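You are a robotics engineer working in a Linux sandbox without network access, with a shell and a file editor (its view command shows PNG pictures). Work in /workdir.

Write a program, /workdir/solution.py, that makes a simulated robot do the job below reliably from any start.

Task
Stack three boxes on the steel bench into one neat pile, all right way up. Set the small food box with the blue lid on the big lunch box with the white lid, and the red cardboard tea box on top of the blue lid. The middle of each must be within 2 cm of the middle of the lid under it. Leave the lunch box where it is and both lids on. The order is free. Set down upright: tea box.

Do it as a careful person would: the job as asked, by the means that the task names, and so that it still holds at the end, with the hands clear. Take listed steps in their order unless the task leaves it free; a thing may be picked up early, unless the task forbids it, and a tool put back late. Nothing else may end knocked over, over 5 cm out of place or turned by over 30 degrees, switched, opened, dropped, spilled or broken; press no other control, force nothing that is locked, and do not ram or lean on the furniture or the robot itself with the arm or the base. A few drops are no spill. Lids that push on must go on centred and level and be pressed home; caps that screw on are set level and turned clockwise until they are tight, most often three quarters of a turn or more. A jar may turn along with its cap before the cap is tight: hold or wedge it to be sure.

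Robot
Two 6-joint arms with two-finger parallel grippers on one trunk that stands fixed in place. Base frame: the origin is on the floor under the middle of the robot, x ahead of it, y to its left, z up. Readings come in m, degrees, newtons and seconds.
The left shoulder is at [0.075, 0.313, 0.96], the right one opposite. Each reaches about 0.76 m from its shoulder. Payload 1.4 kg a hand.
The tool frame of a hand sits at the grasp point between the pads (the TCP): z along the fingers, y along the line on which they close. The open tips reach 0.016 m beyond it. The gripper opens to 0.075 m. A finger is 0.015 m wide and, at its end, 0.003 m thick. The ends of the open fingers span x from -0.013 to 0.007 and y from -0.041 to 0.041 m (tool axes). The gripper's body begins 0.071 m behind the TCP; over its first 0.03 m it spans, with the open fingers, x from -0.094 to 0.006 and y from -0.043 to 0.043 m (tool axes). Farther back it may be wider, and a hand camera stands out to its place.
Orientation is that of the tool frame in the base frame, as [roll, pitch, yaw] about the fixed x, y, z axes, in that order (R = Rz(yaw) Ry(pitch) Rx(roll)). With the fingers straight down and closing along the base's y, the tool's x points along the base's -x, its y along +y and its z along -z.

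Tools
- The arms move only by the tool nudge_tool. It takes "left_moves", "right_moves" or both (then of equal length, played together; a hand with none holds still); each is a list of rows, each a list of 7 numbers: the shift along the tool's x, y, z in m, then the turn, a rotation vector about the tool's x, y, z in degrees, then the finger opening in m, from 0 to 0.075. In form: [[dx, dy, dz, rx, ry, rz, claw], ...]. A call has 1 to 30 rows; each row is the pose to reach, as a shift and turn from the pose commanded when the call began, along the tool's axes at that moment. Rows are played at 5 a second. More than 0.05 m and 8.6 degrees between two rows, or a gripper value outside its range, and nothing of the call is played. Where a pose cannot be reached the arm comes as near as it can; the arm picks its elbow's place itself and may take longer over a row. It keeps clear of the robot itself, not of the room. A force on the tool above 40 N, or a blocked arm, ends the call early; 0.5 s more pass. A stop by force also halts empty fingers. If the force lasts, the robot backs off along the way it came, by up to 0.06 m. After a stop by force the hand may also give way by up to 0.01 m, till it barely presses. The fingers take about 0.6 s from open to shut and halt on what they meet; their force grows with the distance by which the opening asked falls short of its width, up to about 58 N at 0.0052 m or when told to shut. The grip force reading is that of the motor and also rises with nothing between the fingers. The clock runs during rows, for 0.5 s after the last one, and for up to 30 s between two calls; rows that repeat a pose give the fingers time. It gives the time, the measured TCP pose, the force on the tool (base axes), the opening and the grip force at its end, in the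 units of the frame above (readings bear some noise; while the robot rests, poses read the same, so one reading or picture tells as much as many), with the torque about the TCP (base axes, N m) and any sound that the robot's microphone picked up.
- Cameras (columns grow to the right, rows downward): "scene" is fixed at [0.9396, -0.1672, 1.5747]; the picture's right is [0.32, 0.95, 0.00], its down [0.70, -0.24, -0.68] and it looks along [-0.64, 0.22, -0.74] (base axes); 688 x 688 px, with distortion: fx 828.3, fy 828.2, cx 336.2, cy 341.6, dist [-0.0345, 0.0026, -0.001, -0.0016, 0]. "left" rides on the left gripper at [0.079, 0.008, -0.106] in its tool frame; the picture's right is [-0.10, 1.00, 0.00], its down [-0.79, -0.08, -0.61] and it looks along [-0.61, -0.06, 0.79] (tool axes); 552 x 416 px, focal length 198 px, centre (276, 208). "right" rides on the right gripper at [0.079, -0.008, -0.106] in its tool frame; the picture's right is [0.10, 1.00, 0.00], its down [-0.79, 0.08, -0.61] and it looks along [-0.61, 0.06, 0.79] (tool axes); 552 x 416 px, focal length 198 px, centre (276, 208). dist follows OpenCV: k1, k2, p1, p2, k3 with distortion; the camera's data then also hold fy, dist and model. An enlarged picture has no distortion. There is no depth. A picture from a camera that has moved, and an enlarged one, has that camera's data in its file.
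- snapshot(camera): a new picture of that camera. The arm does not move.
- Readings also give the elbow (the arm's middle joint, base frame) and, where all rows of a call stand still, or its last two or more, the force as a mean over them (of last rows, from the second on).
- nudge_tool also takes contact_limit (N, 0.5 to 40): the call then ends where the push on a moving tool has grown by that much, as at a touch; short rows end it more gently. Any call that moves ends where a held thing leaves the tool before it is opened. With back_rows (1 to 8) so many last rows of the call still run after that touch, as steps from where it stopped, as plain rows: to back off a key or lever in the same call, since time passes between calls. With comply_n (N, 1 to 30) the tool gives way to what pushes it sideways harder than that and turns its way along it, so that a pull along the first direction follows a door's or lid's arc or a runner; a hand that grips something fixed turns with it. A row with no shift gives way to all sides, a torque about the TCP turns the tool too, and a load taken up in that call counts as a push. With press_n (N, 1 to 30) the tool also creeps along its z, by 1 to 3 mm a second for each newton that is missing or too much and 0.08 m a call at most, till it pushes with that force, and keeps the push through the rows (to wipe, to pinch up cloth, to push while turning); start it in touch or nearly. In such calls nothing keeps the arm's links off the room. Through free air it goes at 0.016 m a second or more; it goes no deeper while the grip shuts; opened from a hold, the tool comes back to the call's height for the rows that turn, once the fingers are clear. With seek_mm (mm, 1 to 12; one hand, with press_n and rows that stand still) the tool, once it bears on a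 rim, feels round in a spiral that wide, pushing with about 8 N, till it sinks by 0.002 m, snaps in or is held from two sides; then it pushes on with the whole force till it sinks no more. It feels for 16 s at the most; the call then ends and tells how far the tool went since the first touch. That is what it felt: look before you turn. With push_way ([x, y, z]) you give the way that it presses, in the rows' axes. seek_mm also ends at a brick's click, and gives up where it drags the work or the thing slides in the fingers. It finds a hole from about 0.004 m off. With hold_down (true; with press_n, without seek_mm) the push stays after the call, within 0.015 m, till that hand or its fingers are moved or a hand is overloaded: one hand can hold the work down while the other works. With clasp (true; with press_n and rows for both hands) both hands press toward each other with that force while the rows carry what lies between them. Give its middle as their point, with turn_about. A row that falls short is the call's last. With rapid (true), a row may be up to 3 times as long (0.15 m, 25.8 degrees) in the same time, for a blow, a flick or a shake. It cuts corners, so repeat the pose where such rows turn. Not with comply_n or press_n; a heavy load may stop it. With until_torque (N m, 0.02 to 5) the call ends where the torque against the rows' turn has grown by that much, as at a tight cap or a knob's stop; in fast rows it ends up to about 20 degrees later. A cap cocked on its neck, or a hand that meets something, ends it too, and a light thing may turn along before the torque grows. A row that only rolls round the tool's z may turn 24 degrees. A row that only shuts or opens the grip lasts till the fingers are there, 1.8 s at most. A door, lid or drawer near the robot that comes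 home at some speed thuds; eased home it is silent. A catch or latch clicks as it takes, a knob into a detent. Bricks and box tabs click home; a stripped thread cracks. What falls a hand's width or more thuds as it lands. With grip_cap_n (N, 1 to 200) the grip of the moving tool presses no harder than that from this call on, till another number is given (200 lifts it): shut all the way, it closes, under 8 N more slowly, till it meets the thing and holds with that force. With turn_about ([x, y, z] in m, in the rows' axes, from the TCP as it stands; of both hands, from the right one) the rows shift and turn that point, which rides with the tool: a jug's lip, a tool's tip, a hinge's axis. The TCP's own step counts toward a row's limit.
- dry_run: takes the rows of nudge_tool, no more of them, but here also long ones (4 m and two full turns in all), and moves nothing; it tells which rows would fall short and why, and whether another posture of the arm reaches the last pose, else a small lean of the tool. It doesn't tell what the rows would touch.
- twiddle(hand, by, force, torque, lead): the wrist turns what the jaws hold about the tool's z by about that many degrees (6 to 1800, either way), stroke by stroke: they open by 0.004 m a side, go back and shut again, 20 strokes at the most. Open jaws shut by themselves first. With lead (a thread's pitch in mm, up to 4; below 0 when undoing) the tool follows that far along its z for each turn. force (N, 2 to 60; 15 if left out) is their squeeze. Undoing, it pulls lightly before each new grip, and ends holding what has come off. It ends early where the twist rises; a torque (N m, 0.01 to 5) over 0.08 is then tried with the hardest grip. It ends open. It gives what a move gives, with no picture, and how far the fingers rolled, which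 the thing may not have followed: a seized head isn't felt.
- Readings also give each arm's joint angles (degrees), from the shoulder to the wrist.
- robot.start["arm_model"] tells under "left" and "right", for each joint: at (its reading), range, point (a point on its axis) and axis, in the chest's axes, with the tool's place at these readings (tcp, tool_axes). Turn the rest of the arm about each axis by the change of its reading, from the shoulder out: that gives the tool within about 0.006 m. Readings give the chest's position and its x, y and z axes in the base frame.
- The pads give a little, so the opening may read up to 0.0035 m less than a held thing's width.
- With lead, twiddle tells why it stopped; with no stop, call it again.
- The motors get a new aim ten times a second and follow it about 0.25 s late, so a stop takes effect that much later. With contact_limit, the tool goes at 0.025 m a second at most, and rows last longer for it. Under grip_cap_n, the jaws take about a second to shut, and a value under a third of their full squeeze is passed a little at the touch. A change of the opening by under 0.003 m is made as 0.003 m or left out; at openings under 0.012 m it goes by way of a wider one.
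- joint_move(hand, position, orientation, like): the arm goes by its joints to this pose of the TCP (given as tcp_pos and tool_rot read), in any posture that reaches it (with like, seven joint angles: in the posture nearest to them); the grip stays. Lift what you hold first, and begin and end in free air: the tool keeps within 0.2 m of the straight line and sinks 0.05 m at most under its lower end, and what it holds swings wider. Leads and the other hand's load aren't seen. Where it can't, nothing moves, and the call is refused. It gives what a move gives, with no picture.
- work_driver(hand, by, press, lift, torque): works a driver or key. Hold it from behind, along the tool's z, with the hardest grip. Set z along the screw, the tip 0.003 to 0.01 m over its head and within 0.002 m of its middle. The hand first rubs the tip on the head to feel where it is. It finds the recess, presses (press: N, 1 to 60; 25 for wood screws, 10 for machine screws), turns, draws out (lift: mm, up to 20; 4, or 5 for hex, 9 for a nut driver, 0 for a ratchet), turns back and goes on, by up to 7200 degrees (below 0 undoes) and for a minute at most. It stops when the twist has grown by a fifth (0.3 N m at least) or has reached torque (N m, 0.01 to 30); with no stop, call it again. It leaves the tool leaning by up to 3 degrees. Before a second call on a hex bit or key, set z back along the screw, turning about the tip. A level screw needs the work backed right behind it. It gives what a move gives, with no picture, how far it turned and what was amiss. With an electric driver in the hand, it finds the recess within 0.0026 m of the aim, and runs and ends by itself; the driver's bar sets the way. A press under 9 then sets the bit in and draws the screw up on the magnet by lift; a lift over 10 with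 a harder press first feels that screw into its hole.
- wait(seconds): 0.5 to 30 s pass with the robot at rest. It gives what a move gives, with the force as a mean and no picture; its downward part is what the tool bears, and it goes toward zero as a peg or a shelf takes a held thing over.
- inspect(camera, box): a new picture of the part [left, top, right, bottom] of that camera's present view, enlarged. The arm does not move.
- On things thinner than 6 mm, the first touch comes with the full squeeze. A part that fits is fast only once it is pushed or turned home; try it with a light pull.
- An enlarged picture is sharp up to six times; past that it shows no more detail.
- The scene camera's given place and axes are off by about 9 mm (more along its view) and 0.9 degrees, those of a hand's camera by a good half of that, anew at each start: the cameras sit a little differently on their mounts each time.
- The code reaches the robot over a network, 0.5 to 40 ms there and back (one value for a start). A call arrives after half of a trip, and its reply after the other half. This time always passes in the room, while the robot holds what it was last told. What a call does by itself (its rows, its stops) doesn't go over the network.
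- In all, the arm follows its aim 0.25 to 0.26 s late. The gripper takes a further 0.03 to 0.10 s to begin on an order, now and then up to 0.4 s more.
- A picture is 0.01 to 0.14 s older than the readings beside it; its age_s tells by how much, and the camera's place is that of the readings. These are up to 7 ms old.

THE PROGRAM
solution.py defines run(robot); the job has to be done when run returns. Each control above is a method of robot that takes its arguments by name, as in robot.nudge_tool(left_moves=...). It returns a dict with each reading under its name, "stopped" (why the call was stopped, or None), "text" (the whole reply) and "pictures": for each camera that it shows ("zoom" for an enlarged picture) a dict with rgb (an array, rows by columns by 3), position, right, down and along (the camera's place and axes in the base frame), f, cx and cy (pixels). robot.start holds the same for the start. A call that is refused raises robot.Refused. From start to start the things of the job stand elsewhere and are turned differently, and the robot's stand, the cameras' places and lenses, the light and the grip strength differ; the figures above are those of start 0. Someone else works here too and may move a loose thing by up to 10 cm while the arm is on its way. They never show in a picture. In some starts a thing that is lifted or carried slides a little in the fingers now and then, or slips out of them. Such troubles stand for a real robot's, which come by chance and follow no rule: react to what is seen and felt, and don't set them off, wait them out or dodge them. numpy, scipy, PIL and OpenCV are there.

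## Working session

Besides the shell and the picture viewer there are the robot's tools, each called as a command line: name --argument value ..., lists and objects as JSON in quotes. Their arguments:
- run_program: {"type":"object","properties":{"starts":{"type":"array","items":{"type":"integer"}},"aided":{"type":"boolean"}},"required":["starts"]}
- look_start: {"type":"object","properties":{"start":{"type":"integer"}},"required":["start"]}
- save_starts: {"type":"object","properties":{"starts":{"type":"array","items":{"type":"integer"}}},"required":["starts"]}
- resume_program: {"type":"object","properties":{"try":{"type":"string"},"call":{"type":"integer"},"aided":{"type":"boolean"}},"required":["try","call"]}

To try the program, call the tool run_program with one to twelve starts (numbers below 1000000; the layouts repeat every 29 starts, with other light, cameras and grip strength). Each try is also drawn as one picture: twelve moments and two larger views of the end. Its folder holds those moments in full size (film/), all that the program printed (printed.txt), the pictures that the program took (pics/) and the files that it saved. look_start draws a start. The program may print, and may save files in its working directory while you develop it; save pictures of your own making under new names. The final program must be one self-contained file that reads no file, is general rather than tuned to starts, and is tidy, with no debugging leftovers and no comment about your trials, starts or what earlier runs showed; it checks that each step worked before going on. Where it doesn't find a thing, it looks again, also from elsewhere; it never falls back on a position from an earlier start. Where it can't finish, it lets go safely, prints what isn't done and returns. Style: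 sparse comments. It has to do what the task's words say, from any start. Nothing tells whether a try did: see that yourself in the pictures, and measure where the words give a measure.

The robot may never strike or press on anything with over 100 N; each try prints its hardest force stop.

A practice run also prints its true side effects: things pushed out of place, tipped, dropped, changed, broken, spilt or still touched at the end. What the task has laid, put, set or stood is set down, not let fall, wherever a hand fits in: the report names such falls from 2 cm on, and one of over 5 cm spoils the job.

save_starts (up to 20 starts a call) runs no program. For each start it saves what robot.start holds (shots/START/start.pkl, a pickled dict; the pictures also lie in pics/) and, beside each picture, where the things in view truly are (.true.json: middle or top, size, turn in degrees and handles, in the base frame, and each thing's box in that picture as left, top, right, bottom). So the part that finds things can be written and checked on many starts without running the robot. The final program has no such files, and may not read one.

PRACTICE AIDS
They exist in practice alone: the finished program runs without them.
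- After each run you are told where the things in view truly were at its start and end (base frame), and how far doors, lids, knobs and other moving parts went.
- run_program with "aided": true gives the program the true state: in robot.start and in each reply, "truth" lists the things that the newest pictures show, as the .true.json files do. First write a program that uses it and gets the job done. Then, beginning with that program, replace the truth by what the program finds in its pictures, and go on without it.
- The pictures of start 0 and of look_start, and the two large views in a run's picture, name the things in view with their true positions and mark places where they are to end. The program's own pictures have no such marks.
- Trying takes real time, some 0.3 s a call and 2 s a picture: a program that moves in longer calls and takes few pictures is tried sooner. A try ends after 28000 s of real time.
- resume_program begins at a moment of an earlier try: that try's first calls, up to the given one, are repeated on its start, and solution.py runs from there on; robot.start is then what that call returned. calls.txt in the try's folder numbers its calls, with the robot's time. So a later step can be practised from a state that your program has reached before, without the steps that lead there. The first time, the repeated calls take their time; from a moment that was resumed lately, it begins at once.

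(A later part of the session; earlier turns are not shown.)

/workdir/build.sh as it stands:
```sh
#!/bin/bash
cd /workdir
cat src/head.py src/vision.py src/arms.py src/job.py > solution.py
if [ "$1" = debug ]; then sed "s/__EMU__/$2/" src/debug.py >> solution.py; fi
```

```bash
cd /workdir && ./sm 060; W=170 ./lg 060_start5025 | head -120; cat src/debug.py
```

```text
== runs/060_start27
 144.7 PRINT Looking again: the tea box has slid in the fingers.
 220.3 PRINT Done: the food box stands on the lunch box, 1 mm from the middle.
 220.3 PRINT Done: the tea box stands on the food box, 3 mm from the middle.
   short: 0  offsets 1 3 RELERR [-0. -0. -0.]  RELERR [1. 1. 0.] 
== runs/060_start5025
 158.4 PRINT Looking again: the tea box has slid in the fingers.
 240.6 PRINT Done: the food box stands on the lunch box, 3 mm from the middle.
 240.6 PRINT Done: the tea box stands on the food box, 7 mm from the middle.
   short: 0  offsets 3 7 RELERR [-0. -1. -0.]  RELERR [1. 1. 0.] 
== runs/060_start5030
 150.6 PRINT Looking again: the tea box has slid in the fingers.
 231.1 PRINT Done: the food box stands on the lunch box, 5 mm from the middle.
 231.1 PRINT Done: the tea box stands on the food box, 1 mm from the middle.
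   short: 0  offsets 5 1 RELERR [-1. 1. -0.]  RELERR [2. 6. 0.] 
== runs/060_start5034
 146.2 PRINT Looking again: the tea box has slid in the fingers.
 224.9 PRINT Done: the food box stands on the lunch box, 2 mm from the middle.
 224.9 PRINT Done: the tea box stands on the food box, 2 mm from the middle.
   short: 0  offsets 2 2 RELERR [-1. -1. 0.]  RELERR [-2. -2. 0.] 
 7.0 calibrate right [5.3 0.4 1.6] [0.68 0.7 ]
 10.7 calibrate left [-1.3 1.9 0.4] [0.7 0.7]
 18.4 align True own 0.93 [0.93 0.88 0.49] #0 0.4s
 18.4 watch right True err [-6. 20. -1.] [0.8 0.2 -2.8]
 18.4 survey lunc [0.493 0.062 0.8 ] y89.6 | food [0.484 0.294 0.8 ] y89.1 | tea [0.483 -0.231 0.8 ] y0.1 offsets inf inf RELERR [1. 1. -0.] tilt 0/0 RELERR [-2. -5. 0.] 
 18.4 true food [0.48, 0.27, 0.83] y-90.0 | tea [0.481, -0.25, 0.839] y0.0 | lunc [0.49, 0.04, 0.831] y-90.0 t0
 18.4 watch right True err [-6. 20. -1.] [0.8 0.2 -2.8]
 18.4 plan food dip 12 heading 60
 22.2 align True own 0.86 [0.81 0.86 0. ] #1 0.5s
 22.2 locate food [0.484 0.294 0.8 ] y-90.9 True err [10. 24. -7.] [-1.2 0.9 -3. ]
 22.2 true food [0.48, 0.27, 0.83] y-90.0 | tea [0.481, -0.25, 0.839] y0.0 | lunc [0.49, 0.04, 0.831] y-90.0 t0
 26.8 align True own 0.83 [0.82 0.83 0. ] #2 0.4s
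 26.8 home_in food [0.484 0.294 0.8 ] y-90.9 None err [12. 24. -6.] [-1.2 0.8 -2.9]
 26.8 true food [0.48, 0.27, 0.83] y-90.0 | tea [0.481, -0.25, 0.839] y0.0 | lunc [0.49, 0.04, 0.831] y-90.0 t0
 29.4 align True own 0.82 [0.81 0.82 0. ] #3 0.4s
 29.4 home_in food [0.484 0.294 0.8 ] y-90.9 None err [14. 26. -6.] [-1.3 0.5 -3. ]
 29.4 true food [0.48, 0.27, 0.83] y-90.0 | tea [0.481, -0.25, 0.839] y0.0 | lunc [0.49, 0.04, 0.831] y-90.0 t0
 36.3 picked food w 0.0177 q [-20. 36. 0. 155. -86. 39. 75.]
 38.2 held food q [0.66 0.73 0.82 0.77 0. ] #6 w 0.0164 drot [4.5 -0.3 2.3] dp [-1. 1. 2.] => [0.478 0.299 0.826] y-92.0 t9.2 err [14. 28. -9.] 
 38.2 true food [0.478, 0.27, 0.856] y-91.0 t9 | tea [0.481, -0.25, 0.839] y0.0 | lunc [0.49, 0.04, 0.831] y-90.0 t0
 41.1 held food q [0.72 0.77 0.81 0.79 0. ] #9 w 0.0164 drot [3.8 -1.3 2. ] dp [-4. 1. 1.] => [0.475 0.301 0.914] y-91.5 t9.9 err [12. 27. -11.] 
 41.1 true food [0.475, 0.27, 0.945] y-91.0 t10 | tea [0.481, -0.25, 0.839] y0.0 | lunc [0.49, 0.04, 0.831] y-90.0 t0
 43.5 held food q [0.73 0.72 0.82 0.84 0. ] #12 w 0.0164 drot [4. -0.9 2.3] dp [-7. 0. 2.] => [0.481 0.229 0.913] y-91.3 t10.5 err [10. 27. -14.] RELERR [1. 4. -1.] tilt 
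 43.5 true food [0.481, 0.2, 0.944] y-90.0 t11 | tea [0.481, -0.25, 0.839] y0.0 | lunc [0.49, 0.04, 0.831] y-90.0 t0
 46.0 held food q [0.73 0.8 0.83 0.78 0. ] #15 w 0.0164 drot [3.4 -1.1 2.3] dp [-7. 0. 3.] => [0.48 0.176 0.914] y-91.2 t10.9 err [10. 27. -16.] RELERR [2. 3. -2.] tilt 1
 46.0 true food [0.48, 0.147, 0.945] y-90.0 t10 | tea [0.481, -0.25, 0.839] y0.0 | lunc [0.49, 0.04, 0.831] y-90.0 t0
 48.4 held food q [0.71 0.79 0.82 0.72 0. ] #18 w 0.0164 drot [3.4 -1.2 2.4] dp [-7. -0. 3.] => [0.479 0.126 0.906] y-90.8 t11.0 err [9. 27. -19.] RELERR [0. 3. -1.] tilt
 48.4 true food [0.48, 0.097, 0.937] y-90.0 t11 | tea [0.481, -0.25, 0.839] y0.0 | lunc [0.49, 0.04, 0.831] y-90.0 t0
 50.7 held food q [0.71 0.79 0.81 0.75 0. ] #21 w 0.0164 drot [3.5 -1.3 2.3] dp [-5. 0. 3.] => [0.479 0.125 0.92 ] y-91.0 t10.9 err [10. 29. -19.] 
 50.7 true food [0.479, 0.096, 0.951] y-90.0 t11 | tea [0.481, -0.25, 0.839] y0.0 | lunc [0.49, 0.04, 0.831] y-90.0 t0
 55.5 held food q [0.73 0.82 0.77 0.71 0. ] #24 w 0.0164 drot [3.8 -0.7 2.5] dp [-6. 0. 4.] => [0.486 0.066 0.915] y-90.7 t9.1 err [9. 27. -20.] RELERR [1. 0. -1.] tilt 9
 55.5 true food [0.486, 0.04, 0.946] y-90.0 t9 | tea [0.481, -0.25, 0.839] y0.0 | lunc [0.49, 0.04, 0.831] y-90.0 t0
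 68.7 set down food [0.493 0.062 0.866] y89.6 tool [0.436 0.061 0.93 ] y-120.6 t99.8 q [30. 21. 0. 150. -75. 90. 92.]
 76.1 watch right True err [-6. 20. -1.] [0.8 0.2 -2.8]
 76.1 survey lunc [0.493 0.062 0.8 ] y89.6 | food [0.492 0.06 0.866] y-88.8 | tea [0.483 -0.231 0.8 ] y0.2 offsets 2 inf RELERR [-1. 0. -0.] tilt 0/0 RELERR [-1. -3. 0.] 
 76.1 true food [0.49, 0.038, 0.896] y-88.0 | tea [0.481, -0.25, 0.839] y0.0 | lunc [0.49, 0.04, 0.831] y-90.0 t0
 82.5 align True own 0.89 [0.89 0.78 0.7 ] #25 0.4s
 82.5 watch left True err [-1. 29. -7.] [-0.9 1.9 1.2]
 82.5 plan tea dip 40 heading 0
 86.1 align True own 0.48 [0.84 0.86 0.48] #26 0.4s
 86.1 locate tea [0.483 -0.231 0.8 ] y0.2 True err [-6. 16. -3.] [-0.1 0.7 -2.4]
 86.1 true food [0.49, 0.038, 0.896] y-88.0 | tea [0.481, -0.25, 0.839] y0.0 | lunc [0.49, 0.04, 0.831] y-90.0 t0
 90.6 align True own 0.75 [0.82 0.8 0.75] #27 0.4s
 90.6 home_in tea [0.483 -0.231 0.8 ] y0.2 None err [-5. 16. -6.] [-0.1 0.7 -2.6]
 90.6 true food [0.49, 0.038, 0.896] y-88.0 | tea [0.481, -0.25, 0.839] y0.0 | lunc [0.49, 0.04, 0.831] y-90.0 t0
 93.4 align True own 0.78 [0.8 0.74 0.78] #28 0.4s
 93.4 home_in tea [0.483 -0.231 0.8 ] y0.2 None err [-2. 18. -7.] [-0.6 -0.7 -2.4]
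 93.4 true food [0.49, 0.038, 0.896] y-88.0 | tea [0.481, -0.25, 0.839] y0.0 | lunc [0.49, 0.04, 0.831] y-90.0 t0
 100.9 picked tea w 0.0635 q [9. 13. 0. 138. -19. 98. 9.]
 103.4 held tea q [0.63 0.61 0.61 0.79 0.6 ] #31 w 0.0635 drot [-0.7 -1.8 1.4] dp [-4. -0. -2.] => [0.484 -0.229 0.827] y-0.6 t2.4 err [-1. 20. -4.] 
 103.4 true food [0.49, 0.038, 0.896] y-88.0 | tea [0.482, -0.25, 0.864] y0.0 t2 | lunc [0.49, 0.04, 0.831] y-90.0 t0
 103.4 EMULATE slide 0.0291482522478457
 122.5 held tea q [0.72 0.73 0.63 0.73 0.69] #34 w 0.058 drot [-0.6 -4.4 0.8] dp [16. 0. 15.] => [0.493 -0.228 0.951] y-0.6 t1.6 err [-1. 18. -7.] 
 122.5 true food [0.49, 0.038, 0.896] y-88.0 | tea [0.49, -0.248, 0.988] y0.0 t1 | lunc [0.49, 0.04, 0.831] y-90.0 t0
 128.6 held tea q [0.69 0.73 0.63 0.8 0.75] #37 w 0.0577 drot [0.4 -0.5 0.4] dp [19. -0. 17.] => [0.478 -0.234 0.928] y0.3 t4.9 err [-3. 16. -6.] 
 128.6 true food [0.49, 0.038, 0.896] y-88.0 | tea [0.479, -0.251, 0.965] y1.0 t6 | lunc [0.49, 0.04, 0.831] y-90.0 t0
 149.9 set down tea [0.483 -0.231 0.8 ] y0.2 tool [0.462 -0.231 0.863] y-177.5 t132.7 q [10. 9. 0. 134. -11. 98. 7.]
 158.4 PRINT Looking again: the tea has slid in the fingers.
 165.5 align True own 0.89 [0.89 0.8 0.44] #38 0.5s
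 165.5 watch right True err [-7. 20. 0.] [0.9 0.4 -2.7]
 165.5 survey lunc [0.493 0.062 0.8 ] y89.6 | food [0.493 0.06 0.866] y-89.0 | tea [0.488 -0.231 0.8 ] y1.1 offsets 2 inf RELERR [-0. -0. -0.] tilt 0/0 RELERR [-0. -2. -0
 165.5 true food [0.49, 0.038, 0.896] y-88.0 | tea [0.486, -0.251, 0.839] y1.0 | lunc [0.49, 0.04, 0.831] y-90.0 t0
 171.6 align True own 0.90 [0.9 0.79 0.65] #39 0.4s
 171.6 watch left True err [-2. 28. -6.] [-1.1 1.9 1.5]
 171.6 plan tea dip 40 heading 0
 175.1 align True own 0.51 [0.81 0.86 0.51] #40 0.5s
 175.1 locate tea [0.488 -0.231 0.8 ] y1.1 True err [-6. 18. -2.] [0.1 0.8 -2.3]
 175.1 true food [0.49, 0.038, 0.896] y-88.0 | tea [0.486, -0.251, 0.839] y1.0 | lunc [0.49, 0.04, 0.831] y-90.0 t0
 177.8 align True own 0.79 [0.8 0.79 0.79] #41 0.4s
 177.8 home_in tea [0.488 -0.231 0.8 ] y1.1 None err [-6. 17. -6.] [0.1 0.6 -2.3]
 177.8 true food [0.49, 0.038, 0.896] y-88.0 | tea [0.486, -0.251, 0.839] y1.0 | lunc [0.49, 0.04, 0.831] y-90.0 t0
 181.6 align True own 0.78 [0.79 0.78 0.78] #42 0.4s
 181.6 home_in tea [0.488 -0.231 0.8 ] y1.1 None err [-5. 18. -6.] [-0.1 0.8 -2.3]
 181.6 true food [0.49, 0.038, 0.896] y-88.0 | tea [0.486, -0.251, 0.839] y1.0 | lunc [0.49, 0.04, 0.831] y-90.0 t0
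 188.2 picked tea w 0.0623 q [9. 14. 0. 138. -22. 96. 7.]
 190.7 held tea q [0.63 0.66 0.6 0.8 0.57] #45 w 0.0623 drot [-0.4 -1.9 1.3] dp [-3. 0. -2.] => [0.488 -0.23 0.824] y0.5 t2.8 err [-3. 20. -4.] 
 190.7 true food [0.49, 0.038, 0.896] y-88.0 | tea [0.487, -0.251, 0.862] y1.0 t3 | lunc [0.49, 0.04, 0.831] y-90.0 t0
 194.5 held tea q [0.49 0.79 0.55 0.7 0.73] #48 w 0.0623 drot [0.5 -3.3 2. ] dp [1. -0. 1.] => [0.487 -0.233 0.976] y-1.1 t2.0 err [-2. 19. -1.] 
 194.5 true food [0.49, 0.038, 0.896] y-88.0 | tea [0.485, -0.251, 1.014] y1.0 t3 | lunc [0.49, 0.04, 0.831] y-90.0 t0
 198.3 held tea q [0.75 0.67 0.61 0.83 0.87] #51 w 0.0623 drot [-0.6 -1.8 0.7] dp [-1. 0. -1.] => [0.491 -0.158 0.975] y23.0 t2.2 err [-0. 15. -3.] RELERR [0. -3. 2.] til
 198.3 true food [0.49, 0.038, 0.896] y-88.0 | tea [0.49, -0.177, 1.012] y23.0 t3 | lunc [0.49, 0.04, 0.831] y-90.0 t0
 200.9 held tea q [0.75 0.47 0.67 0.77 0.79] #54 w 0.0623 drot [-0.7 -1.2 1.6] dp [-2. 0. -1.] => [0.493 -0.085 0.978] y42.4 t2.2 err [1. 15. -3.] RELERR [-1. -1. 2.] til
 200.9 true food [0.49, 0.038, 0.896] y-88.0 | tea [0.493, -0.106, 1.015] y43.0 t2 | lunc [0.49, 0.04, 0.831] y-90.0 t0
 204.7 held tea q [0.72 0.29 0.65 0.82 0.53] #57 w 0.062 drot [0.7 2.7 -0.3] dp [1. 0. -1.] => [0.497 -0.015 0.974] y66.8 t4.8 err [4. 15. -3.] RELERR [-1. -4. 4.] tilt 5
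 204.7 true food [0.49, 0.038, 0.896] y-88.0 | tea [0.496, -0.03, 1.009] y67.0 t5 | lunc [0.49, 0.04, 0.831] y-90.0 t0
 211.8 held tea q [0.72 0.11 0.56 0. 0.72] #60 w 0.062 drot [0.4 9.6 -0.3] dp [5. 0. 4.] => [0.495 0.055 0.979] y90.3 t8.4 err [7. 14. -4.] RELERR [1. -4. 4.] tilt 8/9
 211.8 true food [0.49, 0.038, 0.896] y-88.0 | tea [0.492, 0.042, 1.014] y91.0 t9 | lunc [0.49, 0.04, 0.831] y-90.0 t0
 216.2 held tea q [0.7 0.19 0.56 0. 0.71] #63 w 0.062 drot [1. 10.3 -1.1] dp [6. 0. 4.] => [0.49 0.061 0.964] y90.7 t2.1 err [6. 18. -5.] RELERR [1. -3. 4.] tilt 2/3
 216.2 true food [0.49, 0.038, 0.896] y-88.0 | tea [0.487, 0.043, 0.999] y91.0 t3 | lunc [0.49, 0.04, 0.831] y-90.0 t0
 224.2 set down tea [0.493 0.06 0.934] y-89.0 tool [0.493 0.037 0.981] y-91.4 t120.4 q [24. 38. 0. 66. 42. 37. -46.]
 237.9 align True own 0.83 [0.87 0.73 0.71] #64 0.4s
 237.9 watch right True err [-4. 22. -1.] [1. 0.7 -2.6]
 237.9 survey lunc [0.493 0.062 0.8 ] y89.6 | food [0.493 0.059 0.866] y-88.4 | tea [0.493 0.067 0.934] y91.1 offsets 3 7 RELERR [-0. -1. -0.] tilt 0/0 RELERR [1. 1. 0.] 
 237.9 true food [0.49, 0.038, 0.896] y-88.0 | tea [0.489, 0.044, 0.973] y91.0 | lunc [0.49, 0.04, 0.831] y-90.0 t0
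 240.6 PRINT Done: the food stands on the lunch, 3 mm from the middle.
 240.6 PRINT Done: the tea stands on the food, 7 mm from the middle.


# ---- debugging wrapper (development only)
import sys, time
np.set_printoptions(precision=3, suppress=True, linewidth=170)
_log = open("log.txt", "w")
_S = {"n": 0, "t": 0, "robot": None}
def L(*a):
    _log.write("%6.1f " % _S["t"] + " ".join(str(x) for x in a) + "\n"); _log.flush()
def _ps(p):
    return "None" if p is None else "%s y%.1f t%.1f" % (p.p, p.yaw, p.tilt)
_print = print
def print(*a):
    L("PRINT", *a); _print(*a)
def _wrap(cls, name, after=None, before=None):
    f = getattr(cls, name)
    def g(self, *a, **k):
        if before: before(self, a, k)
        r = f(self, *a, **k)
        if after: after(self, a, k, r)
        return r
    setattr(cls, name, g)
def _note(self, a, k, r):
    _S["t"] = a[0]["time_s"]; _S["F"] = a[0][self.hand + "_wrist_force"]; _S["q"] = a[0][self.hand + "_joint angles"]; _S["T_"] = a[0][self.hand + "_ft_torque"]
    if a[0].get("stopped"): L("STOPPED", a[0]["stopped"])
    for line in a[0].get("text", "").splitlines():
        if "heard" in line.lower() or "short" in line.lower(): L("TEXT", line[:200], [k for k in a[0] if "hear" in k], a[0].get("heard"))
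_wrap(Arm, "note", _note)
_wrap(Arm, "move", lambda s, a, k, r: _S.__setitem__("n", _S["n"] + 1))
def _go(s, a, k, r):
    L("  go", s.hand[0], "%d calls" % _S["n"], s.pose.p, "miss", np.round((a[0].p - s.pose.p) * 1000), "lag", np.round((s.aim.p - s.read.p) * 1000), "w", s.width, "F", _S["F"])
_wrap(Arm, "go", _go, lambda s, a, k: _S.__setitem__("n", 0))
_wrap(Arm, "calibrate", lambda s, a, k, r: L("calibrate", s.hand, np.round((s.mount.p - s.given_mount.p) * 1000, 1), _S.pop("best", [0, 0])[1]))
def _truth():
    t = _S.pop("truth", None)
    if t: L("      true", " | ".join("%s %s y%s t%s" % (x["name"][:4], x["centre"], x["yaw"], x["tilt"]) for x in t if x["name"] in SHAPES))
_pics = []
_fit = fit
def fit(sights, *a, **k):
    r = _fit(sights, *a, **k)
    q = [support(c) for c in r]
    score = support(r) + 10 * len(r)
    if score > _S.get("best", (0,))[0]: _S["best"] = (score, np.round(q, 2), [(v, c.pose, sh, t.pose) for v, c, sh, t in sights])
    return r
def _save(tag):
    b = _S.pop("best", None)
    if not b: return 0
    ims = {}
    for view, cam, shape, pose in b[2]:
        im, U = ims.setdefault(id(view.rgb), (view.rgb[..., ::-1].astype(np.uint8).copy(), []))
        u = view.project(pose(shape.outline(pose.inv()(cam.p), 0.004)[0]), cam); U.append(u)
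        for (x, y), f in zip(u, view.sample(view.free, u[None])[0] if len(u) else []):
            cv2.circle(im, (int(round(x)), int(round(y))), 0, (0, 255, 0) if f > .9 else (255, 0, 255), 2)
    for im, U in ims.values():
        U = [u for u in U if len(u) and (np.abs(u - np.array(im.shape[1::-1]) / 2) < np.array(im.shape[1::-1]) / 2).all(1).any()]
        U = np.clip(np.vstack(U + [np.zeros((0, 2))]), 0, im.shape[1::-1])
        if len(U):
            c, h = (U.min(0) + U.max(0)) / 2, min((U.max(0) - U.min(0)).max() / 2 + 30, 250)
            im = cv2.resize(cv2.getRectSubPix(im, (int(2 * h), int(2 * h)), tuple(map(float, c))), (360, 360))
        cv2.putText(im, "%.0fs %s %s" % (_S["t"], tag[:4], np.round(b[1], 2)), (5, im.shape[0] - 8), 0, 0.5, (0, 255, 255), 1)
        cv2.imwrite("fit_%03d.jpg" % len(_pics), im); _pics.append(tag)
    return "%s #%d" % (np.round(b[1], 2), len(_pics) - 1)
import pickle
_shots = []
def _dump(job, tag, **k):
    state = dict(watcher=job.watcher and job.watcher.hand, at=job.at, scene=job.scene, held=job.held, gripped=job.gripped,
                 arms={h: dict(read=a.read, offset=a.offset.tolist(), twist=a.twist.tolist(), angles=a.angles.tolist(), parked=a.parked, mount=a.mount, width=a.width, claw=a.claw) for h, a in job.arms.items()}, t=_S["t"], **k)
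    def plain(x):
        if isinstance(x, Pose): return ("pose", x.p.tolist(), x.R.tolist())
        if isinstance(x, dict): return {n: plain(v) for n, v in x.items()}
        return x
    _shots.append([tag, plain(state), _S["shots"]]); pickle.dump((_shots, _S["truths"]), open("states.pkl", "wb"))
_S["shots"] = 0; _S["truths"] = []
class _Spy:
    def __init__(self, r): self.r = r
    def __getattr__(self, n): return getattr(self.r, n)
    def snapshot(self, **k):
        r = self.r.snapshot(**k); _S["shots"] += 1
        t = [x for x in r.get("truth") or [] if x["name"] in SHAPES]
        _S["truths"].append(t)
        if t: _S["truth"] = t; _S.setdefault("T", {}).update({x["name"]: x for x in t})
        return r
_run = run
def run(robot):
    try: _run(_Spy(robot))
    finally: pickle.dump((_shots, _S["truths"]), open("states.pkl", "wb"))
def _rel(job, name, under):
    T = _S.get("T", {})
    if name not in T or under not in T: return ""
    h = {FOOD: .030, LUNCH: .031, TEA: .039}
    est = job.at[name](UP * h[name]) - job.at[under](UP * h[under])
    return "RELERR %s tilt %.0f/%d" % (np.round((est - np.subtract(T[name]["centre"], T[under]["centre"])) * 1000), job.at[name].tilt, T[name]["tilt"])
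def _located(which):
    f = getattr(Job, which)
    def g(self, arm, name):
        _S.pop("best", None); _dump(self, which, args=(name,))
        try:
            r = f(self, arm, name)
        except Trouble:
            L(which, "FAILED", name, _save(name)); _truth(); raise
        L(which, name, _ps(self.at[name]), r, "err", np.round((arm.pose.p - arm.read.p) * 1000), np.round(rotvec(arm.twist), 1)); _truth()
        return r
    setattr(Job, which, g)
_located("locate"); _located("home_in")
_wrap(Job, "follow", lambda s, a, k, r: _S.pop("best", None) if r else None)
def _held(s, a, k, r):
    d = s.held * s.gripped.inv()
    L("held", a[1], "q", _save("held"), "w", a[0].width, "drot", np.round(rotvec(d.R), 1), "dp", np.round((d(TIP / 2) - TIP / 2) * 1000), "=>", _ps(a[0].pose * s.held), "err", np.round(a[0].offset * 1000), _rel(s, a[1], a[2]) if len(a) > 2 and a[2] else ""); _truth()
_wrap(Job, "check_hold", _held, lambda s, a, k: (_S.pop("best", None), _dump(s, "hold", args=a[1:])))
_wrap(Job, "pick", lambda s, a, k, r: L("picked", a[0], "w", s.arms[GRIPS[a[0]].hand].width, "q", np.round(_S["q"])))
_wrap(Job, "plan_grip", lambda s, a, k, r: L("plan", a[0], "dip %.0f" % (r[0].tilt - 90), "heading %.0f" % np.degrees(np.arctan2(r[0].R[1, 2], r[0].R[0, 2]))))
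_wrap(Job, "set_down", lambda s, a, k, r: L("set down", a[0], _ps(a[1]), "tool", _ps(s.arms[GRIPS[a[0]].hand].pose), "q", np.round(_S["q"])))
_wrap(Arm, "shift", lambda s, a, k, r: L("    shift", np.round(a[0] * 1000), "->", np.round(s.pose.p * 1000, 1), "lag", np.round((s.aim.p - s.read.p) * 1000), "F", _S["F"], "read z %.4f tilt %.1f w %.4f" % (s.read.p[2], s.read.tilt, s.width), "T", _S["T_"]))
_wrap(Arm, "lower", None, lambda s, a, k: L("  lower to %.4f" % a[0]))
_align = align
def align(*a, **k):
    _S.pop("best", None); t0 = time.process_time()
    r = _align(*a, **k); L("  align", bool(r[0]), "own %.2f" % r[1], _save("align"), "%.1fs" % (time.process_time() - t0)); return r
_wrap(Job, "watch", lambda s, a, k, r: L("watch", a[0].hand, bool(s.watcher), "err", np.round(a[0].offset * 1000), np.round(rotvec(a[0].twist), 1)))
_search = search
def search(view, name, *a):
    r = _search(view, name, *a); L("    search", name, "q %.2f" % r[0], _ps(r[1])); return r
_track = track
def track(view, name, *a):
    r = _track(view, name, *a); L("    track", name, "q %.2f" % r[0], _ps(r[1])); return r
def _surveyed(s, a, k, r):
    L("survey", " | ".join(n[:4] + " " + _ps(p) for n, p in s.at.items()), "offsets %.0f %.0f" % (s.offset(FOOD, LUNCH) * 1000, s.offset(TEA, FOOD) * 1000), _rel(s, FOOD, LUNCH), _rel(s, TEA, FOOD)); _truth()
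_wrap(Job, "survey", _surveyed, lambda s, a, k: _dump(s, "survey", args=a))

EMULATE = "__EMU__"
_transfer = Job.transfer
def _emulated(self, name, under, goal):
    n = _S[name] = _S.get(name, 0) + 1
    rng = np.random.default_rng(int(np.asarray(self.robot.start["pictures"]["scene"]["rgb"]).sum()) + len(name))
    a = rng.uniform(0, 6.28); d = np.array([np.cos(a), np.sin(a), 0])
    if n == 1 and EMULATE == "off":
        _carry = Job.carry
        def carry(s, *args): return _carry(s, *args).shifted(d * 0.022)
        Job.carry = carry; L("EMULATE off", d)
        try: return _transfer(self, name, under, goal)
        finally: Job.carry = _carry
    if n == 1 and EMULATE == "shuffle":
        old = self.at[name]
        for _ in range(400):
            a = rng.uniform(0, 6.28); d = np.array([np.cos(a), np.sin(a), 0]) * rng.uniform(0.06, 0.1)
            if name == FOOD and d[0] > -0.03 and _ < 200: continue
            new = Pose.upright(*(old.p + d), old.yaw + rng.uniform(-15, 15))
            pts = new(SHAPES[name].points)
            if not all(outline_distance(p.inv()(pts)[:, :2], SHAPES[m].half, 0.01).min() > 0.02 for m, p in self.at.items() if m != name): continue
            if pts[:, 0].max() > self.at[LUNCH].p[0] + (0.085 if name == TEA else 0.12): continue
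            try: self.plan_grip(name, new); break
            except Trouble: pass
        L("EMULATE shuffle", name, d, _ps(new))
        _transfer(self, name, None, new); self.survey()
        with suppress(Trouble): self.watch(self.other(self.arms[GRIPS[name].hand]))
        L("EMULATE shuffled", name, _ps(self.at[name])); self.at[name] = old; goal = seat(under, self.at[under])
    if n == 1 and EMULATE == "moved":
        with suppress(Trouble): self.watch(self.other(self.arms[GRIPS[name].hand]))
        which = name if rng.random() < 0.6 else under
        for _ in range(200):
            a = rng.uniform(0, 6.28); d = np.array([np.cos(a), np.sin(a), 0]) * rng.uniform(0.04, 0.1)
            new = Pose.upright(*(self.at[which].p + d), self.at[which].yaw + rng.uniform(-20, 20))
            pts = new(SHAPES[which].points)
            if pts[:, 0].min() > 0.33 and all(outline_distance(p.inv()(pts)[:, :2], SHAPES[m].half, 0.01).min() > 0.012 for m, p in self.at.items() if m != which and abs(p.p[2] - new.p[2]) < .01): break
        if which == FOOD and name == TEA: self.at[LUNCH] = new * self.at[FOOD].inv() * self.at[LUNCH]
        self.at[which] = new; goal = seat(under, self.at[under]); L("EMULATE moved", which, d)
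    return _transfer(self, name, under, goal)
Job.transfer = _emulated

if EMULATE in ("slide", "lateslide"):
    _lift, _check, _slid = Job.lift, Job.check_hold, Job.slid
    def lift(self, arm, name, z):
        if name == TEA and not _S.get("slid") and z > 0.9:
            _S["slid"], _S["from"] = True, arm.pose.p.copy()
            rng = np.random.default_rng(int(np.asarray(self.robot.start["pictures"]["scene"]["rgb"]).sum()))
            d = rng.uniform(0.028, 0.042); L("EMULATE slide", d)
            arm.lower(BENCH + self.held.inv().p[2]); arm.move(arm.aim, OPEN, rest=4)
            arm.go(Pose(np.append(arm.pose.p[:2], BENCH + self.held.inv().p[2] + d), arm.pose.R), 0.002, speed=0.04); arm.move(arm.aim, 0.0, rest=7)
            _S["blind"] = EMULATE == "lateslide"
        return _lift(self, arm, name, z)
    def check(self, arm, name, under=None):
        if _S.get("blind") and np.linalg.norm((arm.pose.p - _S["from"])[:2]) < 0.1:
            self.at[name] = arm.pose * self.held; return
        _S["blind"] = False
        return _check(self, arm, name, under)
    Job.lift, Job.check_hold, Job.slid = lift, check, lambda self, arm: not _S.get("blind") and _slid(self, arm)
```

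```bash
cd /workdir && ./build.sh debug lateslide && python -c "import ast;ast.parse(open('solution.py').read())" && echo ok
```

```text
ok
```

run_program --starts '[5025,5030,27,5034]' --aided true

```text
start 5025: the program ran to its end; ended at 277 s after 269 calls; force stops 0; side effects: none; picture: runs/061_start5025/film.png
truly, at the start (base frame, m): food box middle [0.48, 0.27, 0.83], turned -90.0 degrees; lid middle [0.49, 0.04, 0.861], turned -90.0 degrees; tea box middle [0.481, -0.25, 0.839], turned 0.0 degrees; lid middle [0.48, 0.27, 0.859], turned -90.0 degrees; handleless tea cup middle [0.635, -0.285, 0.839], turned -90.0 degrees; lunch box middle [0.49, 0.04, 0.831], turned -90.0 degrees; tumbler middle [0.65, -0.2, 0.846], turned -90.0 degrees; teapot lid middle [0.67, -0.408, 0.903], turned 80.0 degrees; teapot middle [0.67, -0.41, 0.847], turned 80.0 degrees; mug middle [0.65, -0.075, 0.847], turned -70.0 degrees; sponge middle [0.67, 0.365, 0.816]
truly, at the end (base frame, m): food box middle [0.491, 0.04, 0.896], turned -89.0 degrees; lid middle [0.49, 0.04, 0.861], turned -90.0 degrees; tea box middle [0.491, 0.045, 0.973], turned 91.0 degrees; lid middle [0.491, 0.04, 0.925], turned -89.0 degrees
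truly, parts that move: toaster browning dial turns from 0 (shut) to 250 (open) degrees: 100 at the start, 100 to 100 on the way, 100 at the end; toaster cancel button slides from 0 (shut) to 2 (open) mm: -0 at the start, -0 to -0 on the way, -0 at the end; top bench unit drawer slides from 0 (shut) to 605 (open) mm: 0 at the start, 0 to 0 on the way, 0 at the end; kettle switch turns from 0 (shut) to 14 (open) degrees: 0 at the start, 0 to 0 on the way, 0 at the end; toaster lever slides from 0 (shut) to 76 (open) mm: -0 at the start, -0 to -0 on the way, -0 at the end
Looking again: the tea box has slid in the fingers.
Done: the food box stands on the lunch box, 2 mm from the middle.
Done: the tea box stands on the food box, 10 mm from the middle.

start 5030: the program ran to its end; ended at 256 s after 234 calls; force stops 0; side effects: none; picture: runs/061_start5030/film.png
truly, at the start (base frame, m): food box middle [0.43, 0.22, 0.83], turned -90.0 degrees; lid middle [0.44, -0.01, 0.861], turned -90.0 degrees; tea box middle [0.366, -0.186, 0.839], turned 0.0 degrees; lid middle [0.43, 0.22, 0.859], turned -90.0 degrees; handleless tea cup middle [0.585, -0.335, 0.839], turned -90.0 degrees; tumbler middle [0.6, -0.25, 0.846], turned -90.0 degrees; teapot lid middle [0.62, -0.458, 0.903], turned 80.0 degrees; mug middle [0.6, -0.125, 0.847], turned -70.0 degrees; teapot middle [0.62, -0.46, 0.847], turned 80.0 degrees; lunch box middle [0.44, -0.01, 0.831], turned -90.0 degrees; toaster browning dial middle [0.697, -0.24, 0.838], turned to 100.0 degrees (shut 0.0, open 250.0); sponge middle [0.62, 0.315, 0.816]; top bench unit drawer middle [0.597, -0.022, 0.688], slid to 0.0 (shut 0.0, open 0.605); measuring jug middle [0.8, -0.385, 0.862],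 turned 10.0 degrees; mug middle [0.66, -0.01, 0.847], turned -120.0 degrees; toaster lever middle [0.806, -0.21, 0.926], slid to -0.0 (shut 0.0, open 0.076)
truly, at the end (base frame, m): food box middle [0.442, -0.01, 0.896], turned -89.0 degrees; lid middle [0.44, -0.01, 0.861], turned -90.0 degrees; tea box middle [0.438, -0.007, 0.973], turned 91.0 degrees; lid middle [0.442, -0.01, 0.925], turned -89.0 degrees; teapot lid middle [0.62, -0.458, 0.903], turned 80.0 degrees
truly, parts that move: toaster browning dial turns from 0 (shut) to 250 (open) degrees: 100 at the start, 100 to 100 on the way, 100 at the end; top bench unit drawer slides from 0 (shut) to 605 (open) mm: 0 at the start, 0 to 0 on the way, 0 at the end; toaster lever slides from 0 (shut) to 76 (open) mm: -0 at the start, -0 to -0 on the way, -0 at the end; second bench unit drawer slides from 0 (shut) to 605 (open) mm: 0 at the start, 0 to 0 on the way, 0 at the end; kettle switch turns from 0 (shut) to 14 (open) degrees: 0 at the start, 0 to 0 on the way, 0 at the end; toaster cancel button slides from 0 (shut) to 2 (open) mm: -0 at the start, -0 to -0 on the way, -0 at the end; kettle lid turns from 0 (shut) to 82 (open) degrees: -0 at the start, -0 to -0 on the way, -0 at the end
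Looking again: the tea box has slid in the fingers.
Done: the food box stands on the lunch box, 1 mm from the middle.
Done: the tea box stands on the food box, 3 mm from the middle.

start 27: the program ran to its end; ended at 243 s after 245 calls; force stops 0; side effects: none; picture: runs/061_start27/film.png
truly, at the start (base frame, m): food box middle [0.43, 0.17, 0.83], turned -90.0 degrees; lid middle [0.44, -0.06, 0.861], turned -90.0 degrees; tea box middle [0.396, -0.387, 0.839], turned 0.0 degrees; lid middle [0.43, 0.17, 0.859], turned -90.0 degrees; lunch box middle [0.44, -0.06, 0.831], turned -90.0 degrees; mug middle [0.6, -0.175, 0.847], turned -70.0 degrees; tumbler middle [0.6, -0.3, 0.846], turned -90.0 degrees; handleless tea cup middle [0.585, -0.385, 0.839], turned -90.0 degrees; mug middle [0.66, -0.06, 0.847], turned -120.0 degrees; sponge middle [0.62, 0.265, 0.816]
truly, at the end (base frame, m): food box middle [0.444, -0.06, 0.896], turned -90.0 degrees; lid middle [0.44, -0.06, 0.861], turned -90.0 degrees; tea box middle [0.447, -0.052, 0.973], turned 90.0 degrees; lid middle [0.444, -0.06, 0.925], turned -90.0 degrees; teapot lid middle [0.62, -0.508, 0.903], turned 80.0 degrees
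truly, parts that move: top bench unit drawer slides from 0 (shut) to 605 (open) mm: 0 at the start, 0 to 0 on the way, 0 at the end; kettle switch turns from 0 (shut) to 14 (open) degrees: 0 at the start, 0 to 0 on the way, 0 at the end; second bench unit drawer slides from 0 (shut) to 605 (open) mm: 0 at the start, 0 to 0 on the way, 0 at the end; toaster browning dial turns from 0 (shut) to 250 (open) degrees: 100 at the start, 100 to 100 on the way, 100 at the end; rice cooker heat dial turns from 210 (shut) to 0 (open) degrees: 210 at the start, 210 to 210 on the way, 210 at the end; toaster lever slides from 0 (shut) to 76 (open) mm: -0 at the start, -0 to -0 on the way, -0 at the end; toaster cancel button slides from 0 (shut) to 2 (open) mm: -0 at the start, -0 to -0 on the way, -0 at the end
Looking again: the tea box has slid in the fingers.
Done: the food box stands on the lunch box, 2 mm from the middle.
Done: the tea box stands on the food box, 11 mm from the middle.

start 5034: the program ran to its end; ended at 251 s after 237 calls; force stops 0; side effects: none; picture: runs/061_start5034/film.png
truly, at the start (base frame, m): food box middle [0.53, 0.27, 0.83], turned -90.0 degrees; lid middle [0.54, 0.04, 0.861], turned -90.0 degrees; tea box middle [0.452, -0.224, 0.839], turned 0.0 degrees; lid middle [0.53, 0.27, 0.859], turned -90.0 degrees; handleless tea cup middle [0.685, -0.285, 0.839], turned -90.0 degrees; tumbler middle [0.7, -0.2, 0.846], turned -90.0 degrees; teapot lid middle [0.72, -0.408, 0.903], turned 80.0 degrees; teapot middle [0.72, -0.41, 0.847], turned 80.0 degrees; lunch box middle [0.54, 0.04, 0.831], turned -90.0 degrees; mug middle [0.7, -0.075, 0.847], turned -70.0 degrees; toaster browning dial middle [0.797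, -0.19, 0.838], turned to 100.0 degrees (shut 0.0, open 250.0); toaster cancel button middle [0.8, -0.13, 0.838], slid to -0.0 (shut 0.0, open 0.002)
truly, at the end (base frame, m): food box middle [0.54, 0.039, 0.896], turned -90.0 degrees; lid middle [0.54, 0.04, 0.861], turned -90.0 degrees; tea box middle [0.541, 0.043, 0.973], turned 84.0 degrees; lid middle [0.54, 0.039, 0.925], turned -90.0 degrees
truly, parts that move: toaster browning dial turns from 0 (shut) to 250 (open) degrees: 100 at the start, 100 to 100 on the way, 100 at the end; toaster cancel button slides from 0 (shut) to 2 (open) mm: -0 at the start, -0 to -0 on the way, -0 at the end; top bench unit drawer slides from 0 (shut) to 605 (open) mm: 0 at the start, 0 to 0 on the way, 0 at the end; kettle switch turns from 0 (shut) to 14 (open) degrees: 0 at the start, 0 to 0 on the way, 0 at the end; toaster lever slides from 0 (shut) to 76 (open) mm: -0 at the start, -0 to -0 on the way, -0 at the end
Looking again: the tea box has slid in the fingers.
Done: the food box stands on the lunch box, 0 mm from the middle.
Done: the tea box stands on the food box, 1 mm from the middle.
```

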